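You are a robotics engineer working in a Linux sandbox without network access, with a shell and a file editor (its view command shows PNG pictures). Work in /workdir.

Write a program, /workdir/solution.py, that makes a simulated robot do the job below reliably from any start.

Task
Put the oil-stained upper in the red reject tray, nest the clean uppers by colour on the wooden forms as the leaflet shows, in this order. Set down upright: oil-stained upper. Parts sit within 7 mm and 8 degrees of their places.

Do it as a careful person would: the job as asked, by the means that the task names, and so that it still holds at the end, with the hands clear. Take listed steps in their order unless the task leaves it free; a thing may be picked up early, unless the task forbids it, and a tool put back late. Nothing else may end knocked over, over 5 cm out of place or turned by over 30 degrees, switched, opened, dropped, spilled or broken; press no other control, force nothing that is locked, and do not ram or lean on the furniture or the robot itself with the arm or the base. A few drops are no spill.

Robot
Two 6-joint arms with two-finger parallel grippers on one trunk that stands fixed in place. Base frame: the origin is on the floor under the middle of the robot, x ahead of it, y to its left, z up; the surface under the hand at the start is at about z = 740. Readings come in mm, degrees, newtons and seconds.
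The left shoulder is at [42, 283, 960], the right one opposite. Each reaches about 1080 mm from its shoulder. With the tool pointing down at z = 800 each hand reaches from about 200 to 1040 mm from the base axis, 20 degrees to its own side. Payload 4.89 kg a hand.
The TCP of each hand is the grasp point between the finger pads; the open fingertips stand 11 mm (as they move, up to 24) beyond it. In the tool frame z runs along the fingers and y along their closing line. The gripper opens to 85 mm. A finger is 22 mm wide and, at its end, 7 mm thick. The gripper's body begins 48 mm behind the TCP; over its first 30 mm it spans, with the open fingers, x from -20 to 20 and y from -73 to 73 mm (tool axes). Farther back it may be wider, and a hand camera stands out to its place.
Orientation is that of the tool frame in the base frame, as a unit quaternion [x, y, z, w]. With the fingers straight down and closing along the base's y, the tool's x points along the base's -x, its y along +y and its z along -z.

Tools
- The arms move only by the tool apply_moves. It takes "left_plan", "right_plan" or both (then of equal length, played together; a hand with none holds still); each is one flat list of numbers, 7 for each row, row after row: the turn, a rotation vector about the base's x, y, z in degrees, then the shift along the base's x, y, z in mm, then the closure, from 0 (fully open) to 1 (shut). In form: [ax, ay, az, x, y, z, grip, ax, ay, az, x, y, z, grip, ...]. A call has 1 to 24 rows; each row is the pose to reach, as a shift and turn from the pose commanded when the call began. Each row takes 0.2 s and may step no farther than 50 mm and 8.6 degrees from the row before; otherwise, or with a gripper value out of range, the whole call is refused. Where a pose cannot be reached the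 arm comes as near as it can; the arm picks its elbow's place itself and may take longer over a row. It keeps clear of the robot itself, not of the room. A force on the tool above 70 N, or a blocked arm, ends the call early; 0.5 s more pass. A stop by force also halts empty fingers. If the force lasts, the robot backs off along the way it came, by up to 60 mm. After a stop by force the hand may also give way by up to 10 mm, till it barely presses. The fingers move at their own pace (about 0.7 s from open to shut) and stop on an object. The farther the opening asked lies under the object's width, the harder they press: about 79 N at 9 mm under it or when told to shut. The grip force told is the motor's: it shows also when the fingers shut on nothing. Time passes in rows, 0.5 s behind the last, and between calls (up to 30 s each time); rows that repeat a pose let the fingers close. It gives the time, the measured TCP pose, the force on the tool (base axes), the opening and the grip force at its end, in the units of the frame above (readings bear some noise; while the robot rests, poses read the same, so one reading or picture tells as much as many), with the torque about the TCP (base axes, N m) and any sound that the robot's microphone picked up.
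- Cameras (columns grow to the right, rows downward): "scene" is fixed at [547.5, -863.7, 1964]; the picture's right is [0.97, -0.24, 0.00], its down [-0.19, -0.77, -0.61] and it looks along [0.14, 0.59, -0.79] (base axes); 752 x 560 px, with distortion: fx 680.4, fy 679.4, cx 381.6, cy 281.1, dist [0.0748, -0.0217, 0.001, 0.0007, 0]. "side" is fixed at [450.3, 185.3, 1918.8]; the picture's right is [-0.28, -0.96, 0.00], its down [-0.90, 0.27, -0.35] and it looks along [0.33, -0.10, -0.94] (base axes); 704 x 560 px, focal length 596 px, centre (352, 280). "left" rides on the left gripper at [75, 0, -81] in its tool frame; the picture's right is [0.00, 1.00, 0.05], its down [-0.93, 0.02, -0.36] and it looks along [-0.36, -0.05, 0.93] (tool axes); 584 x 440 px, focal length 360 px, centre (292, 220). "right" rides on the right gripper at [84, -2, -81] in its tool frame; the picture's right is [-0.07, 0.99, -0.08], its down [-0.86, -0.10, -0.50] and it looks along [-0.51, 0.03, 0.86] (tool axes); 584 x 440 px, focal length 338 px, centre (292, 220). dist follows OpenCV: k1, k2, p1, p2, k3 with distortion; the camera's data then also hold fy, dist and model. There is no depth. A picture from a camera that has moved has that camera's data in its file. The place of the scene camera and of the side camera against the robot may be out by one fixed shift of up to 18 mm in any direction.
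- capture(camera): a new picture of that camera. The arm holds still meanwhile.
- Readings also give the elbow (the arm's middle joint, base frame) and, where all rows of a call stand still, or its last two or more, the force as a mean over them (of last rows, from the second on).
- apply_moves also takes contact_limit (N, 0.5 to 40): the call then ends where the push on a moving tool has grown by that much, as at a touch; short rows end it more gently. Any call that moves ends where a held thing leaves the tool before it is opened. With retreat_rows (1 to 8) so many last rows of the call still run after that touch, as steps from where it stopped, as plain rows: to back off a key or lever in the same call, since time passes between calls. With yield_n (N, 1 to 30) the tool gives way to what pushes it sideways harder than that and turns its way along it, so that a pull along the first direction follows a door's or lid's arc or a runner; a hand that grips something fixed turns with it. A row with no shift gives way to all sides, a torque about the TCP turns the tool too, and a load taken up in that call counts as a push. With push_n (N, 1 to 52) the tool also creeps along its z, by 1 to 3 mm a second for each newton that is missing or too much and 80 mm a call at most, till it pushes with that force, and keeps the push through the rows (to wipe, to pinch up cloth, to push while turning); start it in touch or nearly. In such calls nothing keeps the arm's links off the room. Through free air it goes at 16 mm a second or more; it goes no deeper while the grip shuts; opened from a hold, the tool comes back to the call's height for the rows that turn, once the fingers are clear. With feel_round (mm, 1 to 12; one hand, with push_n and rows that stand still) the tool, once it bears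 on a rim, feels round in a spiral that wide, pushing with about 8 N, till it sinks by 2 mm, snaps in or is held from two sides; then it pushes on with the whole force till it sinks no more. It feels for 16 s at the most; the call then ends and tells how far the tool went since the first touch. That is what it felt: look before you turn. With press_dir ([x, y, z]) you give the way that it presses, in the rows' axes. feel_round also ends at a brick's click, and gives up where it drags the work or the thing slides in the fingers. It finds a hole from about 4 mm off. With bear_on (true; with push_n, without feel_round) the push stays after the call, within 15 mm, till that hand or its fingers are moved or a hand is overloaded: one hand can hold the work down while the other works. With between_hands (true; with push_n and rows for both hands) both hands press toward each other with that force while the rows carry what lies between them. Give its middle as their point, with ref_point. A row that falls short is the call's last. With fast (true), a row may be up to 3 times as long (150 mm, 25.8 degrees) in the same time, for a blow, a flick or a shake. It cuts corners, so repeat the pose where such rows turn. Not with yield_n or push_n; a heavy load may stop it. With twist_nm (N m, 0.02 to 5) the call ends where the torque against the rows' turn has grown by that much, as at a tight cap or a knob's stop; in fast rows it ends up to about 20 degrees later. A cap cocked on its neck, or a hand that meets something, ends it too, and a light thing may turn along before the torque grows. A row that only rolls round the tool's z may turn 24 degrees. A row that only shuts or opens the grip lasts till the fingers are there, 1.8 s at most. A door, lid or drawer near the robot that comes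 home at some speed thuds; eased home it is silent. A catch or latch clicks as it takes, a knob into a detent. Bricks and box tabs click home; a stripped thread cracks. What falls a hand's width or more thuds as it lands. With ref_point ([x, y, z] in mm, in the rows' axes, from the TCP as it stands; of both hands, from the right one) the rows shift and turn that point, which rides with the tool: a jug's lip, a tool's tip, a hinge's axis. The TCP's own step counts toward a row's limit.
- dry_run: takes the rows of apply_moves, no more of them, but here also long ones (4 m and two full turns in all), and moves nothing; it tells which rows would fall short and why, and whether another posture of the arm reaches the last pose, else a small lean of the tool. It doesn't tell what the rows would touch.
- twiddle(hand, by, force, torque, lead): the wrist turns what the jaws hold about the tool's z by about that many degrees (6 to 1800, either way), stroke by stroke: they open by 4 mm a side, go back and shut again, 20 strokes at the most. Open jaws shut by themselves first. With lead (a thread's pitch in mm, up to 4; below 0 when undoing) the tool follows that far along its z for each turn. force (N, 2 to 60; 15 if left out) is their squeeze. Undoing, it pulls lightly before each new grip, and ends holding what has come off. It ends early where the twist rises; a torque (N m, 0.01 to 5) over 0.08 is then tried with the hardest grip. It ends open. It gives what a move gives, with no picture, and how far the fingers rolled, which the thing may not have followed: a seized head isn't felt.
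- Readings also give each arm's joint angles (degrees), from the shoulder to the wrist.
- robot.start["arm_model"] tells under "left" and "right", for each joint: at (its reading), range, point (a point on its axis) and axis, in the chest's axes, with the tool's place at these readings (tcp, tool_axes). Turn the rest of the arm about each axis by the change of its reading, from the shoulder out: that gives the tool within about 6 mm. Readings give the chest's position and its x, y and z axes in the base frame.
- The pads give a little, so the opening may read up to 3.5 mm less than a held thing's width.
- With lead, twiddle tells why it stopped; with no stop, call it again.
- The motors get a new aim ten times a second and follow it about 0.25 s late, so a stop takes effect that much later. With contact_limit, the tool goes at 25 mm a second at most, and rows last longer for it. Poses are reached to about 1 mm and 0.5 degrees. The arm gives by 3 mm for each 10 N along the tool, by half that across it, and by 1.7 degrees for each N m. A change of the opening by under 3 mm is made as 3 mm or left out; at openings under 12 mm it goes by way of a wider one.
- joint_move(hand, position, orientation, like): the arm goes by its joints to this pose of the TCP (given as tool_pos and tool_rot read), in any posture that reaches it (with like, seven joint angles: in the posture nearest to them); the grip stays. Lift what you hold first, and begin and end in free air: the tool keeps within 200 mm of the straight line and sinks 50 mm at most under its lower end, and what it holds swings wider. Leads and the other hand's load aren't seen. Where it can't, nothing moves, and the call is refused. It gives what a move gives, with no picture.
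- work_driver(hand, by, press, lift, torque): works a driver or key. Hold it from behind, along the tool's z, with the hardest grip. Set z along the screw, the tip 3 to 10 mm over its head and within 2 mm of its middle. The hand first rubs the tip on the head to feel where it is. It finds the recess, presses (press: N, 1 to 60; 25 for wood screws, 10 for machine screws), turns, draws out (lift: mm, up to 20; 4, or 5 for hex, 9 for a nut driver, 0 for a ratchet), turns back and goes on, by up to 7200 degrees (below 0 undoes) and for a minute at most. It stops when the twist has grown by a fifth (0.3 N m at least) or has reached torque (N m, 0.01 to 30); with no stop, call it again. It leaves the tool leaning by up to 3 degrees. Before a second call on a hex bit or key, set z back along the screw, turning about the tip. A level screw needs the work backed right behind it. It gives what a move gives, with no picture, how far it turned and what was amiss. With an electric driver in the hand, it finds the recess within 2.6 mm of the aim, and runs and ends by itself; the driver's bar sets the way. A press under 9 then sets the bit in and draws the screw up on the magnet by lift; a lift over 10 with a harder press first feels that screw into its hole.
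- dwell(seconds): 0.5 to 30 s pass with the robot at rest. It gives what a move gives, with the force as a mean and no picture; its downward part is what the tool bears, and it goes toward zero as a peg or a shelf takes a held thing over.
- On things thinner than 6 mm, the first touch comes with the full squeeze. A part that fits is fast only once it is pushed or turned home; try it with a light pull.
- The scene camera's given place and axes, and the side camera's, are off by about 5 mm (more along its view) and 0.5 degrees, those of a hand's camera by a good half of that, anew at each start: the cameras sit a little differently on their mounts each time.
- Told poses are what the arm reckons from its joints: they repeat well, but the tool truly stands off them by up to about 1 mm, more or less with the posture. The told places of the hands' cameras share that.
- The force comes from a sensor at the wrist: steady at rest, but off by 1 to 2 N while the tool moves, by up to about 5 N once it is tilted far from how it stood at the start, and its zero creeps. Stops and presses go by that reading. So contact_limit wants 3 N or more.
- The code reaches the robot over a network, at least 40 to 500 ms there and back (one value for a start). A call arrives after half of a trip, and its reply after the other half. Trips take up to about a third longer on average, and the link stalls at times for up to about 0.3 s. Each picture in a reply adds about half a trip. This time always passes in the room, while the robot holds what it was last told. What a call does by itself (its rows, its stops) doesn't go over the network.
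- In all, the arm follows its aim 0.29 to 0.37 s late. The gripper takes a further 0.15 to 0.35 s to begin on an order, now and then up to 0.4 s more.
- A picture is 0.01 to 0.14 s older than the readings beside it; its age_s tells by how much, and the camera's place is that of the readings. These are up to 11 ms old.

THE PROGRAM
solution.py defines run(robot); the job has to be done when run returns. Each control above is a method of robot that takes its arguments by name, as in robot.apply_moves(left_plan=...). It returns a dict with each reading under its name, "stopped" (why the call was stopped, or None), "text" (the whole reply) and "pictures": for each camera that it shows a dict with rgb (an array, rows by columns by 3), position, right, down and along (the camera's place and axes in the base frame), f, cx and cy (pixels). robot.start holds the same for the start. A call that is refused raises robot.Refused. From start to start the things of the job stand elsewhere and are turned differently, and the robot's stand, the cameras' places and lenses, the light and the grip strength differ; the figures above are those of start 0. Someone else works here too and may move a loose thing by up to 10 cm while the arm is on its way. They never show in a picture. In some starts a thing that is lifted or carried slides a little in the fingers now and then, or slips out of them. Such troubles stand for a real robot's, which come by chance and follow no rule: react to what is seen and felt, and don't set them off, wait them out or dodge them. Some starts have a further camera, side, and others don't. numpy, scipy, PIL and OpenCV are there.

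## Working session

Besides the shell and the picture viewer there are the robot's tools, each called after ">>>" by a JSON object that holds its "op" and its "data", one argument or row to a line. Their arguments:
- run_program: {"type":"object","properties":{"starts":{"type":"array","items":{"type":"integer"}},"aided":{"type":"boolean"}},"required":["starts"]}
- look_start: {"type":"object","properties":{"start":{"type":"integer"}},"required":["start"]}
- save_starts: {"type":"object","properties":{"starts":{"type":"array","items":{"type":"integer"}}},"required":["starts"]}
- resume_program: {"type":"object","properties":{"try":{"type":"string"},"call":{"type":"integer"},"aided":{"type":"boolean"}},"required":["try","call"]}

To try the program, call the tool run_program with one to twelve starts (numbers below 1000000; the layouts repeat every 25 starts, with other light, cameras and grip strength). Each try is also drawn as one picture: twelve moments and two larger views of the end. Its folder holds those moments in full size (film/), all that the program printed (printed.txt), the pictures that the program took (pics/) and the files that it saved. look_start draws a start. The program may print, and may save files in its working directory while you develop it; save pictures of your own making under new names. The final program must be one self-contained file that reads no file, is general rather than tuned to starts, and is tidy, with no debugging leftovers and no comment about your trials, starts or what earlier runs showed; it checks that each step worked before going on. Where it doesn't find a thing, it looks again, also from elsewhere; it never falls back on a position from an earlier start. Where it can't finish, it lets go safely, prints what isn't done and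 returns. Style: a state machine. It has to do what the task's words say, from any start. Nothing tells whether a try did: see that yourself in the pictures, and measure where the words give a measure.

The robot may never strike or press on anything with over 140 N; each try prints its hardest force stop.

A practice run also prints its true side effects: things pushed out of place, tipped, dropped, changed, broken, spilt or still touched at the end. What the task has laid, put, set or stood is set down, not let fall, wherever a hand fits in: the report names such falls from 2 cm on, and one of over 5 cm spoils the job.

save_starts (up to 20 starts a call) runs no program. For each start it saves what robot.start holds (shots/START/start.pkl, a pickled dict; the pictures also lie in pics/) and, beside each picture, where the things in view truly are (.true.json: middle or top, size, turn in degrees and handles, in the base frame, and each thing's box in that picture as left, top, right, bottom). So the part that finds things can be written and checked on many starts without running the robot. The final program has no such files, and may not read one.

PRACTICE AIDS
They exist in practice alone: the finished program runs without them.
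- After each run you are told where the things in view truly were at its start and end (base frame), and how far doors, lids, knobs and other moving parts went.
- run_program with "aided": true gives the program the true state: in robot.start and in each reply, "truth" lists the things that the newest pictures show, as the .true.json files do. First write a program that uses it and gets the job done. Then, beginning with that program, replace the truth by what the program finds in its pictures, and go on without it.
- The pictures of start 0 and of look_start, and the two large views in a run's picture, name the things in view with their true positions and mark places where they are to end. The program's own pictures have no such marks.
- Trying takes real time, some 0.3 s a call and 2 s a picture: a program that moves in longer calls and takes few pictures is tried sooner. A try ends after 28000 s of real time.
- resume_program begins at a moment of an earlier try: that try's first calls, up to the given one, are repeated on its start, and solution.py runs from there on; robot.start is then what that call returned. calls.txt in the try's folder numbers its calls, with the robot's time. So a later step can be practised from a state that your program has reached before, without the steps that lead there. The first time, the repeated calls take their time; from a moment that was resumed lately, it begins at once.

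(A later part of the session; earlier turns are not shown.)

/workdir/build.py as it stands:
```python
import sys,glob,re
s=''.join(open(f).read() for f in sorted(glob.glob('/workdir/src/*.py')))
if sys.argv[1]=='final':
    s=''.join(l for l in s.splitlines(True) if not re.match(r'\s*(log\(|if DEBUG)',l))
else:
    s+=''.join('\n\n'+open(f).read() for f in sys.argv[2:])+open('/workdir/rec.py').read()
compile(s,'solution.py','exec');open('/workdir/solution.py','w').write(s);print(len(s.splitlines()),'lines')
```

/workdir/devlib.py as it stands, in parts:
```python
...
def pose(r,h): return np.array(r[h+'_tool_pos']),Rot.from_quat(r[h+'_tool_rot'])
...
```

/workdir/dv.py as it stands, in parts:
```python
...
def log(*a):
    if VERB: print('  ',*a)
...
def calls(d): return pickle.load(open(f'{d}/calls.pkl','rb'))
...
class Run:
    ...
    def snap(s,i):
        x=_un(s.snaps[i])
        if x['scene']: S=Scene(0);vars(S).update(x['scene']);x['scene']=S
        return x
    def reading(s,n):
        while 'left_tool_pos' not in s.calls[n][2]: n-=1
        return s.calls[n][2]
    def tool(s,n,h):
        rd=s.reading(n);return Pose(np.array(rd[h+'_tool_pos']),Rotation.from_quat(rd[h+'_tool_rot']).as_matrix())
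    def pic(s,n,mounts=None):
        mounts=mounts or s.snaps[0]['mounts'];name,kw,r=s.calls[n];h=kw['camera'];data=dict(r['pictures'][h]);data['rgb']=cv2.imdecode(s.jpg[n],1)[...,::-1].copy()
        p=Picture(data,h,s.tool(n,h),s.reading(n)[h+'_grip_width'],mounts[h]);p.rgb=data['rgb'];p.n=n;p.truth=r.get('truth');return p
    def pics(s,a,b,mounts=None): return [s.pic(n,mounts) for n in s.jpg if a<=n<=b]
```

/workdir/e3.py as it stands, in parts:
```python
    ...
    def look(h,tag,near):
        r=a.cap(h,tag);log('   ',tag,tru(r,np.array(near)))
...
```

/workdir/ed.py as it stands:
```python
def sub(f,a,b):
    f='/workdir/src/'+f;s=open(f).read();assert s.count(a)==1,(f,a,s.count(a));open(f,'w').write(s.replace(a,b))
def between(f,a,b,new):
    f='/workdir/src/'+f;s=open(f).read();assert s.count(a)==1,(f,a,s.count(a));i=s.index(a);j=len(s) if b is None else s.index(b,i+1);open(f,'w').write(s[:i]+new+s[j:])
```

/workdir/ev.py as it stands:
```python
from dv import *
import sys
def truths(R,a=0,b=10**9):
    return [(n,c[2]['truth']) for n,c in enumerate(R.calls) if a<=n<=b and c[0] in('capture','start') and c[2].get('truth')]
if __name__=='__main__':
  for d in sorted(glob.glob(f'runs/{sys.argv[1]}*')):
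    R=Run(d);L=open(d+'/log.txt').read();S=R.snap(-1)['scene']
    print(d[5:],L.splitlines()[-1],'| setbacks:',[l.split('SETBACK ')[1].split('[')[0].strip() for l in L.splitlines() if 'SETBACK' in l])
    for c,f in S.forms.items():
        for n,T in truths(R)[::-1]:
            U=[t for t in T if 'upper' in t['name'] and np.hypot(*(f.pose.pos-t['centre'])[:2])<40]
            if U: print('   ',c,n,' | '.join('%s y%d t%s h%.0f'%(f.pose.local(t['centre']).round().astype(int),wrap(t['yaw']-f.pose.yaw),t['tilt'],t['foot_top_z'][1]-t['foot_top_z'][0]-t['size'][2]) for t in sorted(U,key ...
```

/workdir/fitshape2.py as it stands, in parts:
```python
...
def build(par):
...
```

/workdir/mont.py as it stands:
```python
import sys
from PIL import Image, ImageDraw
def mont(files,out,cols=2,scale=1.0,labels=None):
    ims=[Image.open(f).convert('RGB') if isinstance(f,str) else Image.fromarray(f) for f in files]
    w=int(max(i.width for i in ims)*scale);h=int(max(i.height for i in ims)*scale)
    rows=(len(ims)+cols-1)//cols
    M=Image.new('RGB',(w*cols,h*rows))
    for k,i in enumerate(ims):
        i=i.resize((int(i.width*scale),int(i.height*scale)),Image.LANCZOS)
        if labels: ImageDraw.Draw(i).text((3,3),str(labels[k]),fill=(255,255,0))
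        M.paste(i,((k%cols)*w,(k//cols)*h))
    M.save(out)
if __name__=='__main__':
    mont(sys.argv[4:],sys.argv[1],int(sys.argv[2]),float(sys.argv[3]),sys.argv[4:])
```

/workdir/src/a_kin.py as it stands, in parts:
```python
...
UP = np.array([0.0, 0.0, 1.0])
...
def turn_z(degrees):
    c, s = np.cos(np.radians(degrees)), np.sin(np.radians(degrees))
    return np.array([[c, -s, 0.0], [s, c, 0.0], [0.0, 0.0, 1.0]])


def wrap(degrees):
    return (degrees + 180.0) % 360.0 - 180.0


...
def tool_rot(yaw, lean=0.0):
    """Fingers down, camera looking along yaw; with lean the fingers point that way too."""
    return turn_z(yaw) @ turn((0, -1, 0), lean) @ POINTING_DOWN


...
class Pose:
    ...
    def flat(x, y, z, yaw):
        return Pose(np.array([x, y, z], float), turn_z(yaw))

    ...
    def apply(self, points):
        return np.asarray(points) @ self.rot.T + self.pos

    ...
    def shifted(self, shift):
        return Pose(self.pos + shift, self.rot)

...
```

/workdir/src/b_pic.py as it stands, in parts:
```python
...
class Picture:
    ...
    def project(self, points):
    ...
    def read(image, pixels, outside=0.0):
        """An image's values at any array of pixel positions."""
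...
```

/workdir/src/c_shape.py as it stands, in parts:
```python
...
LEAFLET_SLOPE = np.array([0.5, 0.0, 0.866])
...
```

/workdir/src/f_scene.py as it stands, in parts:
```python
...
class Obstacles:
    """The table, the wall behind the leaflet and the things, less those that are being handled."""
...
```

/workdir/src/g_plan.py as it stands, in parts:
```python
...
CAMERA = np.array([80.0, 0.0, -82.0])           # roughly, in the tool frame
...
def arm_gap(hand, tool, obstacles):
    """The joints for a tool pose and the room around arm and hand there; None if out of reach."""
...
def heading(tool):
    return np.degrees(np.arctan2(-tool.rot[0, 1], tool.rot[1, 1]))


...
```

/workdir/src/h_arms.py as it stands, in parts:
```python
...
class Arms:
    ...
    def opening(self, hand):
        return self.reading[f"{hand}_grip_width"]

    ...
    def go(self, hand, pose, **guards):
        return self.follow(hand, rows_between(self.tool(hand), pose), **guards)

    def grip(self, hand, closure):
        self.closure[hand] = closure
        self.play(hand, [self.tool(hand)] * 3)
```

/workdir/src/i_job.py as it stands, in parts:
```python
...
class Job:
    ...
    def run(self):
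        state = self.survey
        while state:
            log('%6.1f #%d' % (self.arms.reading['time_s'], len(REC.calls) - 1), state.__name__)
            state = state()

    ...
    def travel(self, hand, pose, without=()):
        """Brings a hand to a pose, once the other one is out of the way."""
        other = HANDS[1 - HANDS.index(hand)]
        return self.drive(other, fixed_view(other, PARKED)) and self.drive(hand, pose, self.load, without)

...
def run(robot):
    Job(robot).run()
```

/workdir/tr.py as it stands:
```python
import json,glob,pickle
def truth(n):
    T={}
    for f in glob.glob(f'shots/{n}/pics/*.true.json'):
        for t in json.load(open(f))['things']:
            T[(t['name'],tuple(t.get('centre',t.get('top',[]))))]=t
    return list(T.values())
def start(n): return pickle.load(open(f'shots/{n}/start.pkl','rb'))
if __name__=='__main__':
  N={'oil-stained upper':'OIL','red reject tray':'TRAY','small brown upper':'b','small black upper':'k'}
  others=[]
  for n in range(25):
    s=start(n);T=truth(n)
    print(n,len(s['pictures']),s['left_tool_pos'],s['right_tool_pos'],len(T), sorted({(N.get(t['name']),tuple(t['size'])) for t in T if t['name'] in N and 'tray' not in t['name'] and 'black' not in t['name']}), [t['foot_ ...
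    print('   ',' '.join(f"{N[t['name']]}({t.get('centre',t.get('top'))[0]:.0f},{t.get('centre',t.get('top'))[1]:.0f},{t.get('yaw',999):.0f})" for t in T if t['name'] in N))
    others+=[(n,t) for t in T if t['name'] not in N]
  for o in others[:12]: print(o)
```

View /tmp/a.png

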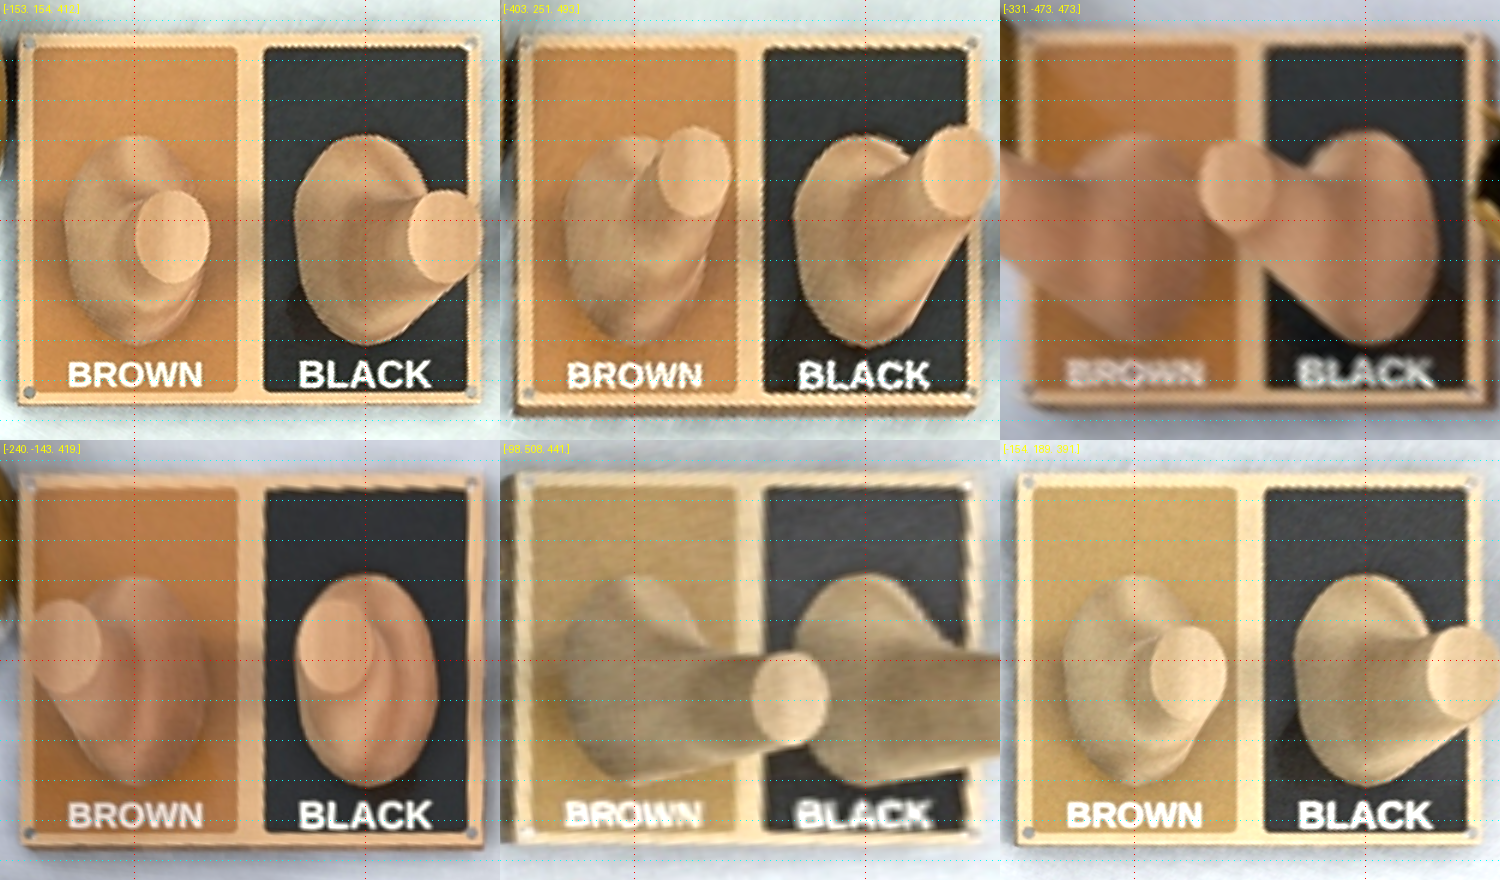

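```bash
cd /workdir && cat > w.py <<'E'
from ev import *
C=[]
for d in glob.glob('runs/01[458]_*'):
    R=Run(d);S=R.snap(0)['scene'];c=S.leaflet.apply(62*LEAFLET_SLOPE+(0,-140,0))
    for n in R.jpg:
        data=R.calls[n][2]['pictures'][R.calls[n][1]['camera']];v=c-data['position'];dist=np.linalg.norm(v)
        if v@data['along']/dist>0.85 and v@data['down']/dist<0.2: C.append((dist/abs(v@S.leaflet.rot@(-.866,0,.5)/dist),d,n))
C.sort();print(C[:6]);out=[]
for _,d,n in C[:6]:
    R=Run(d);S=R.snap(0)['scene'];p=R.pic(n)
    a,b=np.meshgrid(np.arange(-80,-205,-.25),np.arange(140,-10,-.25))
    out.append(np.clip(p.read(p.rgb,p.project(S.leaflet.apply(b[...,None]*LEAFLET_SLOPE+a[...,None]*(0,1,0))))*1.8,0,255).astype(np.uint8))
mont(out[:3],'/tmp/a.png',3,1)
E
python w.py
```

```text
[(np.float64(353.43973385150315), 'runs/014_start0', 46), (np.float64(353.58993466850103), 'runs/014_start0', 58), (np.float64(356.6378607436077), 'runs/018_start50', 42), (np.float64(471.5275488057874), 'runs/018_start50', 48), (np.float64(482.1210757422834), 'runs/015_start109', 157), (np.float64(483.9574442099612), 'runs/014_start0', 44)]
```

View /tmp/a.png

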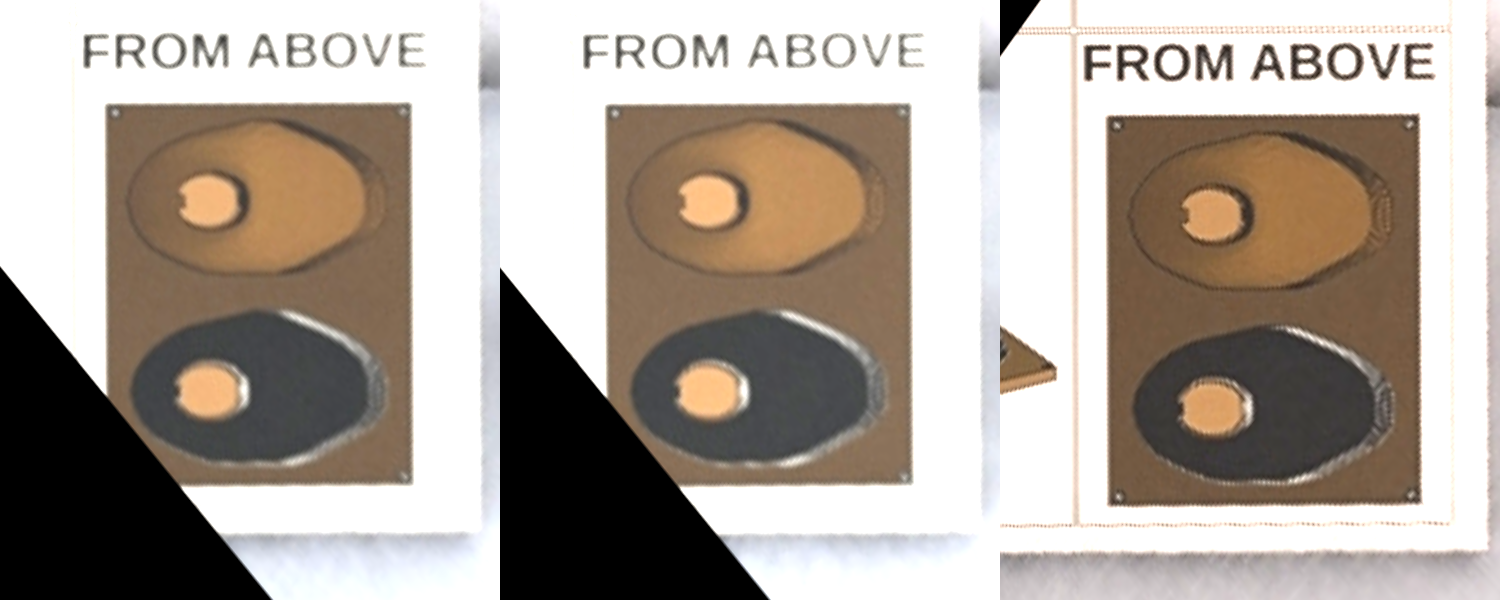

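```bash
cd /workdir && python - <<'E'
from dv import *
S=Run(0).snap(0)['scene'];print(S.leaflet.pos,S.leaflet.yaw)
open('x2.py','w').write('''def run(robot):
    j=Job(robot);a=j.arms;L=Pose.flat(%f,%f,%f,%f)
    for h,up,y,d in (('right',68,-143,165),('right',68,-47,165),('right',68,47,165),('right',190,-143,165)):
        rot=tool_rot(L.yaw,30);c=L.apply(up*LEAFLET_SLOPE+(0,y,0))
        v=Pose(c-rot@(CAMERA+d*np.array([-0.34,0,0.94])),rot)
        log(j.travel(h,v.shifted(L.rot@(-40,0,60))),a.go(h,v,contact_limit=5));a.look(h)
'''%(*S.leaflet.pos,S.leaflet.yaw))
L=S.leaflet
for h,up,y,d in (('right',68,-143,165),('right',68,-47,165),('right',68,47,165),('right',190,-143,165)):
    rot=tool_rot(L.yaw,30);c=L.apply(up*LEAFLET_SLOPE+(0,y,0));v=Pose(c-rot@(CAMERA+d*np.array([-0.34,0,0.94])),rot);print(v.pos,arm_gap(h,v,Obstacles(S)))
E
python build.py dev x2.py
```

```text
[996.    72.   741.42] 14.904829789844369
[1050.32  -61.52  875.56] (None, 0.0)
[1025.63   31.25  875.56] (None, 0.0)
[1001.45  122.09  875.56] (None, 0.0)
[1109.27  -45.83  981.22] (None, 0.0)
1393 lines
```

>>> {"op": "run_program", "data": {
  "starts": [0],
  "aided": true
}}

```text
start 0: the program ran to its end; ended at 13 s after 10 calls; force stops 0; side effects: none; picture: runs/019_start0/film.png
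truly, at the start (base frame, mm): oil-stained upper middle [1049.0, -221.0, 791.0], turned -165.0 degrees; red reject tray top [884.0, -442.0, 744.0], turned 100.0 degrees; small brown upper middle [623.0, -96.0, 789.0], turned -127.0 degrees; small brown upper middle [844.0, 218.0, 789.0], turned -178.0 degrees; small brown upper middle [886.0, -136.0, 789.0], turned 8.0 degrees; small brown upper middle [627.0, 151.0, 789.0], turned 103.0 degrees; small brown upper middle [836.0, 575.0, 789.0], turned 148.0 degrees; small black upper middle [896.0, 443.0, 789.0], turned 7.0 degrees; small black upper middle [613.0, 489.0, 789.0], turned 74.0 degrees; small black upper middle [616.0, 321.0, 789.0], turned -176.0 degrees; small black upper middle [708.0, -303.0, 789.0], turned 170.0 degrees
truly, at the end (base frame, mm): oil-stained upper middle [1049.0, -221.0, 791.0], turned -165.0 degrees; red reject tray top [884.0, -442.0, 744.0], turned 100.0 degrees; small brown upper middle [623.0, -96.0, 789.0], turned -127.0 degrees; small brown upper middle [844.0, 218.0, 789.0], turned -178.0 degrees; small brown upper middle [886.0, -136.0, 789.0], turned 8.0 degrees; small brown upper middle [627.0, 151.0, 789.0], turned 103.0 degrees; small brown upper middle [836.0, 575.0, 789.0], turned 148.0 degrees; small black upper middle [896.0, 443.0, 789.0], turned 7.0 degrees; small black upper middle [613.0, 489.0, 789.0], turned 74.0 degrees; small black upper middle [616.0, 321.0, 789.0], turned -176.0 degrees; small black upper middle [708.0, -303.0, 789.0], turned 170.0 degrees; nesting leaflet middle [1088.0, 85.0, 864.0], turned -75.0 degrees; red reject tray middle [884.0, -442.0, 755.0], turned -80.0 degrees
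```

```bash
cd /workdir && cat > w.py <<'E'
from ev import *
R0=Run('runs/018_start0');x=R0.snap(0);L=x['scene'].leaflet;R=Run(0);out=[]
for p,(up,y) in zip(R.pics(0,99,x['mounts']),((68,-143),(68,-47),(68,47),(190,-143))):
    a,b=np.meshgrid(np.arange(y+50,y-50,-1/7),np.arange(up+52,up-58,-1/7))
    out.append(np.clip(p.read(p.rgb,p.project(L.apply(b[...,None]*LEAFLET_SLOPE+a[...,None]*(0,1,0))))*1.8,0,255).astype(np.uint8))
mont(out,'/tmp/a.png',2,1)
E
python w.py
```

```text
(no output)
```

View /tmp/a.png

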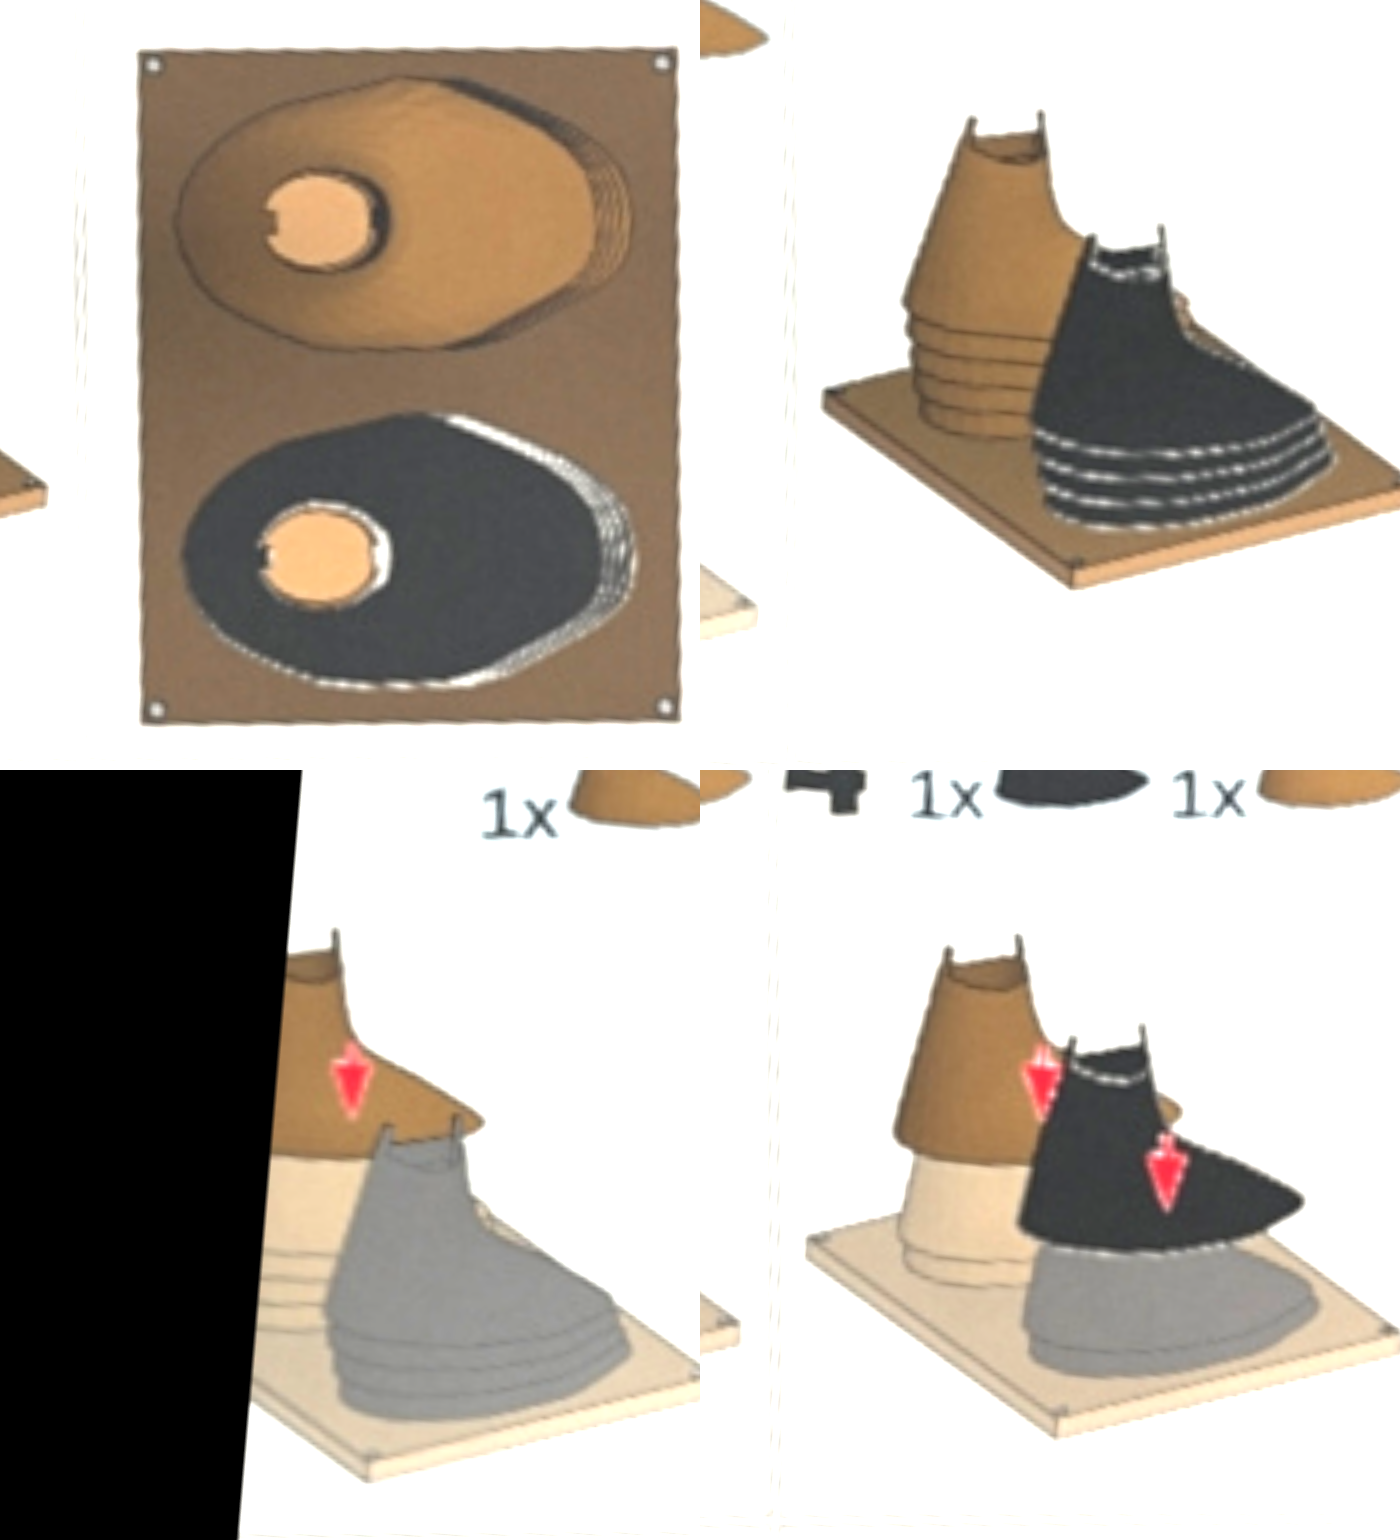

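```bash
cd /workdir
cat > w.py <<'E'
from ev import *
out=[]
for d in ('runs/018_start0','runs/018_start1','runs/015_start121','runs/015_start109'):
    R=Run(d)
    for i in [i for i,x in enumerate(R.snaps) if x['state']=='verify'][1:]:
        x=R.snap(i);t=x['transfer'];k=len(x['scene'].placed[t['place']])
        if (k,t['place']) in((1,'black'),(1,'brown'),(2,'black'),(4,'black'),(5,'brown')):
            p=R.pic(x['n']);u,v=p.project(t['target'].pos+30*UP).astype(int)
            out.append((255*(p.rgb[max(v-100,0):v+100,u-100:u+100]/255)**.7).astype(np.uint8))
mont(out,'/tmp/a.png',5,1.5)
E
python w.py
```

```text
(no output)
```

View /tmp/a.png

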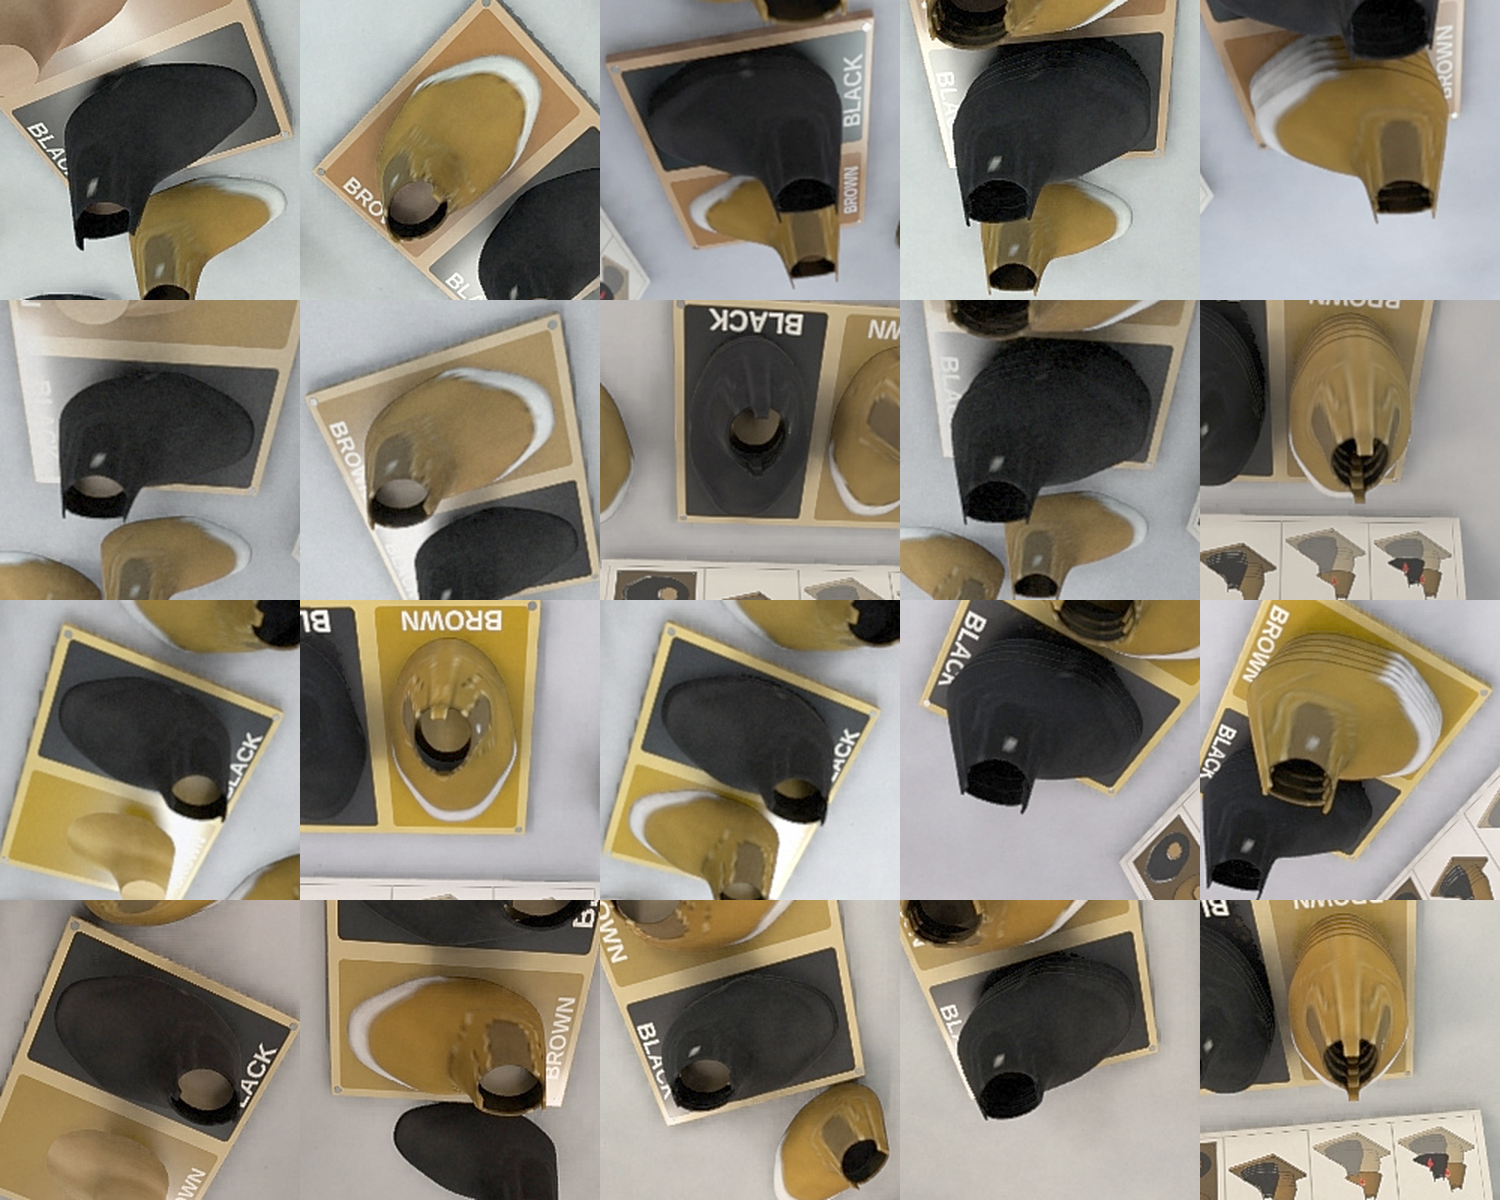

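```bash
cd /workdir && cat > sl.py <<'E'
from ev import *
E=[]
for d in sorted(sum((glob.glob(f'runs/{a}*') for a in sys.argv[1:]),[])):
    R=Run(d)
    for i in [i for i,x in enumerate(R.snaps) if x['state']=='carry']:
        x=R.snap(i);t=x['transfer'];n=x['n'];h=t['hand'];L=x['load'];pose=R.tool(n,h)@L.pose;c=pose.apply(48.6*L.scale*UP)
        T=[u for u in R.calls[n][2].get('truth') or [] if 'upper' in u['name']]
        if not T: continue
        u=min(T,key=lambda u:np.linalg.norm(c-u['centre']));e=(u['centre']-c)@pose.rot
        m=n
        while R.reading(m-1)[h+'_grip_width']<70:m-=1
        dw=R.reading(n)[h+'_grip_width']-R.reading(m)[h+'_grip_width'];g=t['grasp'];hd=round(heading(g));lean=round(np.degrees(np.arcsin((turn_z(-hd)@g.rot[:,2])[0])))
        row=[*e,wrap(u['yaw']-pose.yaw),u['tilt']-pose.tilt,dw]
        if L.stained or np.abs(e).max()>2.6 or abs(row[3])>2 or abs(row[4])>2 or abs(dw)>.5: print(d[5:],n,L.home,hd,lean,np.round(row,1))
        else:E.append(row)
print(len(E),np.mean(E,0),np.std(E,0))
E
python sl.py 015 018; grep -E "plan|SETB|stopped|touch" runs/018_start50/log.txt; python - <<'E'
from ev import *
R=Run(50);last=None
for n,T in truths(R):
    s=[(t['top'],t['yaw']) for t in T if 'tray' in t['name'] and 'top' in t]
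    if s and s!=last: print(n,s,[(t['centre'],t['yaw'],t['tilt']) for t in T if 'oil' in t['name']]);last=s
E
```

```text
015_start109 39 tray 180 0 [ 4.3 -0.7 -1.3  3.1 -0.3  0. ]
015_start121 39 tray 180 0 [ 2.8  0.2 -0.1  4.  -0.1  0. ]
015_start126 39 tray 180 -15 [ 2.5 -0.4 -1.1  4.  -0.5  0. ]
015_start126 131 brown 0 0 [ 0.8  0.3 -3.8  0.2  0.7 -1.6]
015_start25 38 tray 180 45 [ 9.5 -0.6 -2.1  4.8  0.9 -1.3]
018_start0 38 tray 180 45 [ 3.3 -1.2 -0.3  3.  -0.3  0. ]
018_start1 39 tray 180 -15 [ 3.3 -1.  -0.9  4.2 -0.3  0. ]
018_start1 56 black 180 -15 [ 1.1 -0.8 -4.5 -0.8  0.8 -2.2]
018_start1 172 brown 165 -15 [ 3.5 -1.8 -5.9 -1.8 -0.1 -2.2]
018_start26 39 tray 180 -15 [ 3.1 -2.1 -1.6  3.2 -0.2  0. ]
018_start50 75 tray 180 0 [ 1.1  0.5  1.3  3.8 -0.2  0. ]
65 [ 0.44  0.09 -0.85  0.01 -0.22 -0.01] [0.95 0.72 0.68 0.4  0.2  0.07]
   plan tray [1053. -221.  741.] -168 0 right 180 45 -> tray [ 882. -442.  745.] -170
   #36 stopped: stopped in row 1 (right hand): the held thing left the tool; the commanded pose is now the measured one
  SETBACK An upper slipped out of the fingers [1055. -219.  755.]
   plan tray [ 985. -235.  741.] -172 0 right 180 30 -> tray [ 882. -442.  745.] -170
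  SETBACK The upper is not where it was [ 985. -235.  741.]
   plan tray [1048. -306.  741.] -174 0 right 15 -45 -> tray [ 882. -442.  745.] -170
   #59 stopped: stopped in row 1 (right hand): the held thing left the tool; the commanded pose is now the measured one
  SETBACK An upper slipped out of the fingers [1052. -303.  757.]
   plan tray [ 899. -300.  741.] 154 0 right 180 0 -> tray [ 882. -442.  745.] 10
   touch [-0.2 -0.2  0.3] [-0.2, 0.2, 1.1] 51.2
   plan black [616. 321. 741.] -176 0 left 180 -15 -> black [859. -11. 752.] 15
   touch [ 0.3  0.1 -0.3] [0.6, 0.7, 1.4] 49.6
   plan brown [844. 219. 741.] -178 0 left 180 0 -> brown [829. 100. 752.] 15
   #105 stopped: stopped in row 22 (left hand): the held thing left the tool; the commanded pose is now the measured one
  SETBACK An upper slipped out of the fingers [833. 120. 849.]
0 [([884.0, -442.0, 744.0], 100.0)] [([1049.0, -221.0, 791.0], -165.0, 0)]
63 [([881.0, -448.0, 744.0], 98.0)] [([897.0, -299.0, 791.0], 158.0, 0)]
```

```bash
cd /workdir && grep -n -E "#[0-9]+ (grasp|carry)" runs/018_start50/log.txt; cat > x3.py <<'E'
def run(robot):
    j=Job(robot);a=j.arms;h='left'
    for seq in ((58,54.5,51,47.5,44,40.5,37,44,47.5,51),(49,),(46,),(43,)):
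        for w in seq:
            a.grip(h,1-w/85.3);log(w,a.opening(h),a.reading[h+'_finger_force'],a.reading[h+'_contact_force'])
        a.grip(h,0)
E
python build.py dev x3.py; sed -n 84,92p runs/018_start50/calls.txt
```

```text
69:  68.0 #32 grasp
72:  73.8 #35 carry
101: 108.0 #55 grasp
104: 114.0 #58 carry
121: 132.4 #69 grasp
124: 138.2 #72 carry
133: 163.4 #85 grasp
136: 169.2 #88 carry
146: 197.8 #100 grasp
149: 203.3 #103 carry
1393 lines
84 163.4 s apply_moves
85 163.5 s capture
86 166.8 s apply_moves
87 167.0 s capture
88 169.2 s apply_moves
89 170.2 s apply_moves
90 175.5 s apply_moves
91 176.8 s apply_moves
92 176.9 s capture
```

>>> {"op": "resume_program", "data": {
  "try": "018_start50",
  "call": 86,
  "aided": true
}}

```text
start 50: the program ran to its end; ended at 197 s after 17 calls; force stops 0; side effects: none; picture: runs/020_start50/film.png
truly, at the start (base frame, mm): oil-stained upper middle [1049.0, -221.0, 791.0], turned -165.0 degrees; red reject tray top [884.0, -442.0, 744.0], turned 100.0 degrees; small brown upper middle [623.0, -96.0, 789.0], turned -127.0 degrees; small brown upper middle [844.0, 218.0, 789.0], turned -178.0 degrees; small brown upper middle [886.0, -136.0, 789.0], turned 8.0 degrees; small brown upper middle [627.0, 151.0, 789.0], turned 103.0 degrees; small brown upper middle [836.0, 575.0, 789.0], turned 148.0 degrees; small black upper middle [896.0, 443.0, 789.0], turned 7.0 degrees; small black upper middle [613.0, 489.0, 789.0], turned 74.0 degrees; small black upper middle [616.0, 321.0, 789.0], turned -176.0 degrees; small black upper middle [708.0, -303.0, 789.0], turned 170.0 degrees
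truly, at the end (base frame, mm): oil-stained upper middle [883.0, -442.0, 794.0], turned 14.0 degrees; red reject tray top [881.0, -448.0, 744.0], turned 98.0 degrees; small brown upper middle [623.0, -96.0, 789.0], turned -127.0 degrees; small brown upper middle [844.0, 218.0, 789.0], turned -178.0 degrees; small brown upper middle [886.0, -136.0, 789.0], turned 8.0 degrees; small brown upper middle [627.0, 151.0, 789.0], turned 103.0 degrees; small brown upper middle [836.0, 575.0, 789.0], turned 148.0 degrees; small black upper middle [896.0, 443.0, 789.0], turned 7.0 degrees; small black upper middle [613.0, 489.0, 789.0], turned 74.0 degrees; small black upper middle [615.0, 321.0, 789.0], turned -175.0 degrees; small black upper middle [708.0, -303.0, 789.0], turned 170.0 degrees
```

```bash
cd /workdir && cat runs/020_start50/log.txt; cat runs/020_start50/calls.txt | tail -5
```

```text
58 58.5 0.0 [0.1, -1.0, 0.0]
54.5 54.4 0.0 [0.0, -0.9, 0.0]
51 51.2 0.0 [0.1, -0.9, 0.0]
47.5 49.6 16.9 [0.0, -0.7, 0.1]
44 49.6 32.6 [0.2, -1.0, -0.2]
40.5 49.6 54.9 [0.2, -0.9, 0.1]
37 49.6 55.4 [0.2, -1.0, 0.0]
44 49.6 34.5 [0.2, -0.8, 0.1]
47.5 49.6 23.6 [0.0, -0.8, 0.1]
51 51.2 0.1 [0.2, -0.8, 0.0]
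49 49.6 3.3 [0.3, -0.7, -0.1]
46 49.6 21.9 [0.3, -1.0, 0.0]
43 49.6 34.2 [-0.4, -0.4, 0.1]
real 26 s, cpu 0 s, calls 18, pictures 0
99 187.9 s apply_moves
100 190.8 s apply_moves
101 192.7 s apply_moves
102 195.6 s apply_moves
103 197.4 s apply_moves
```

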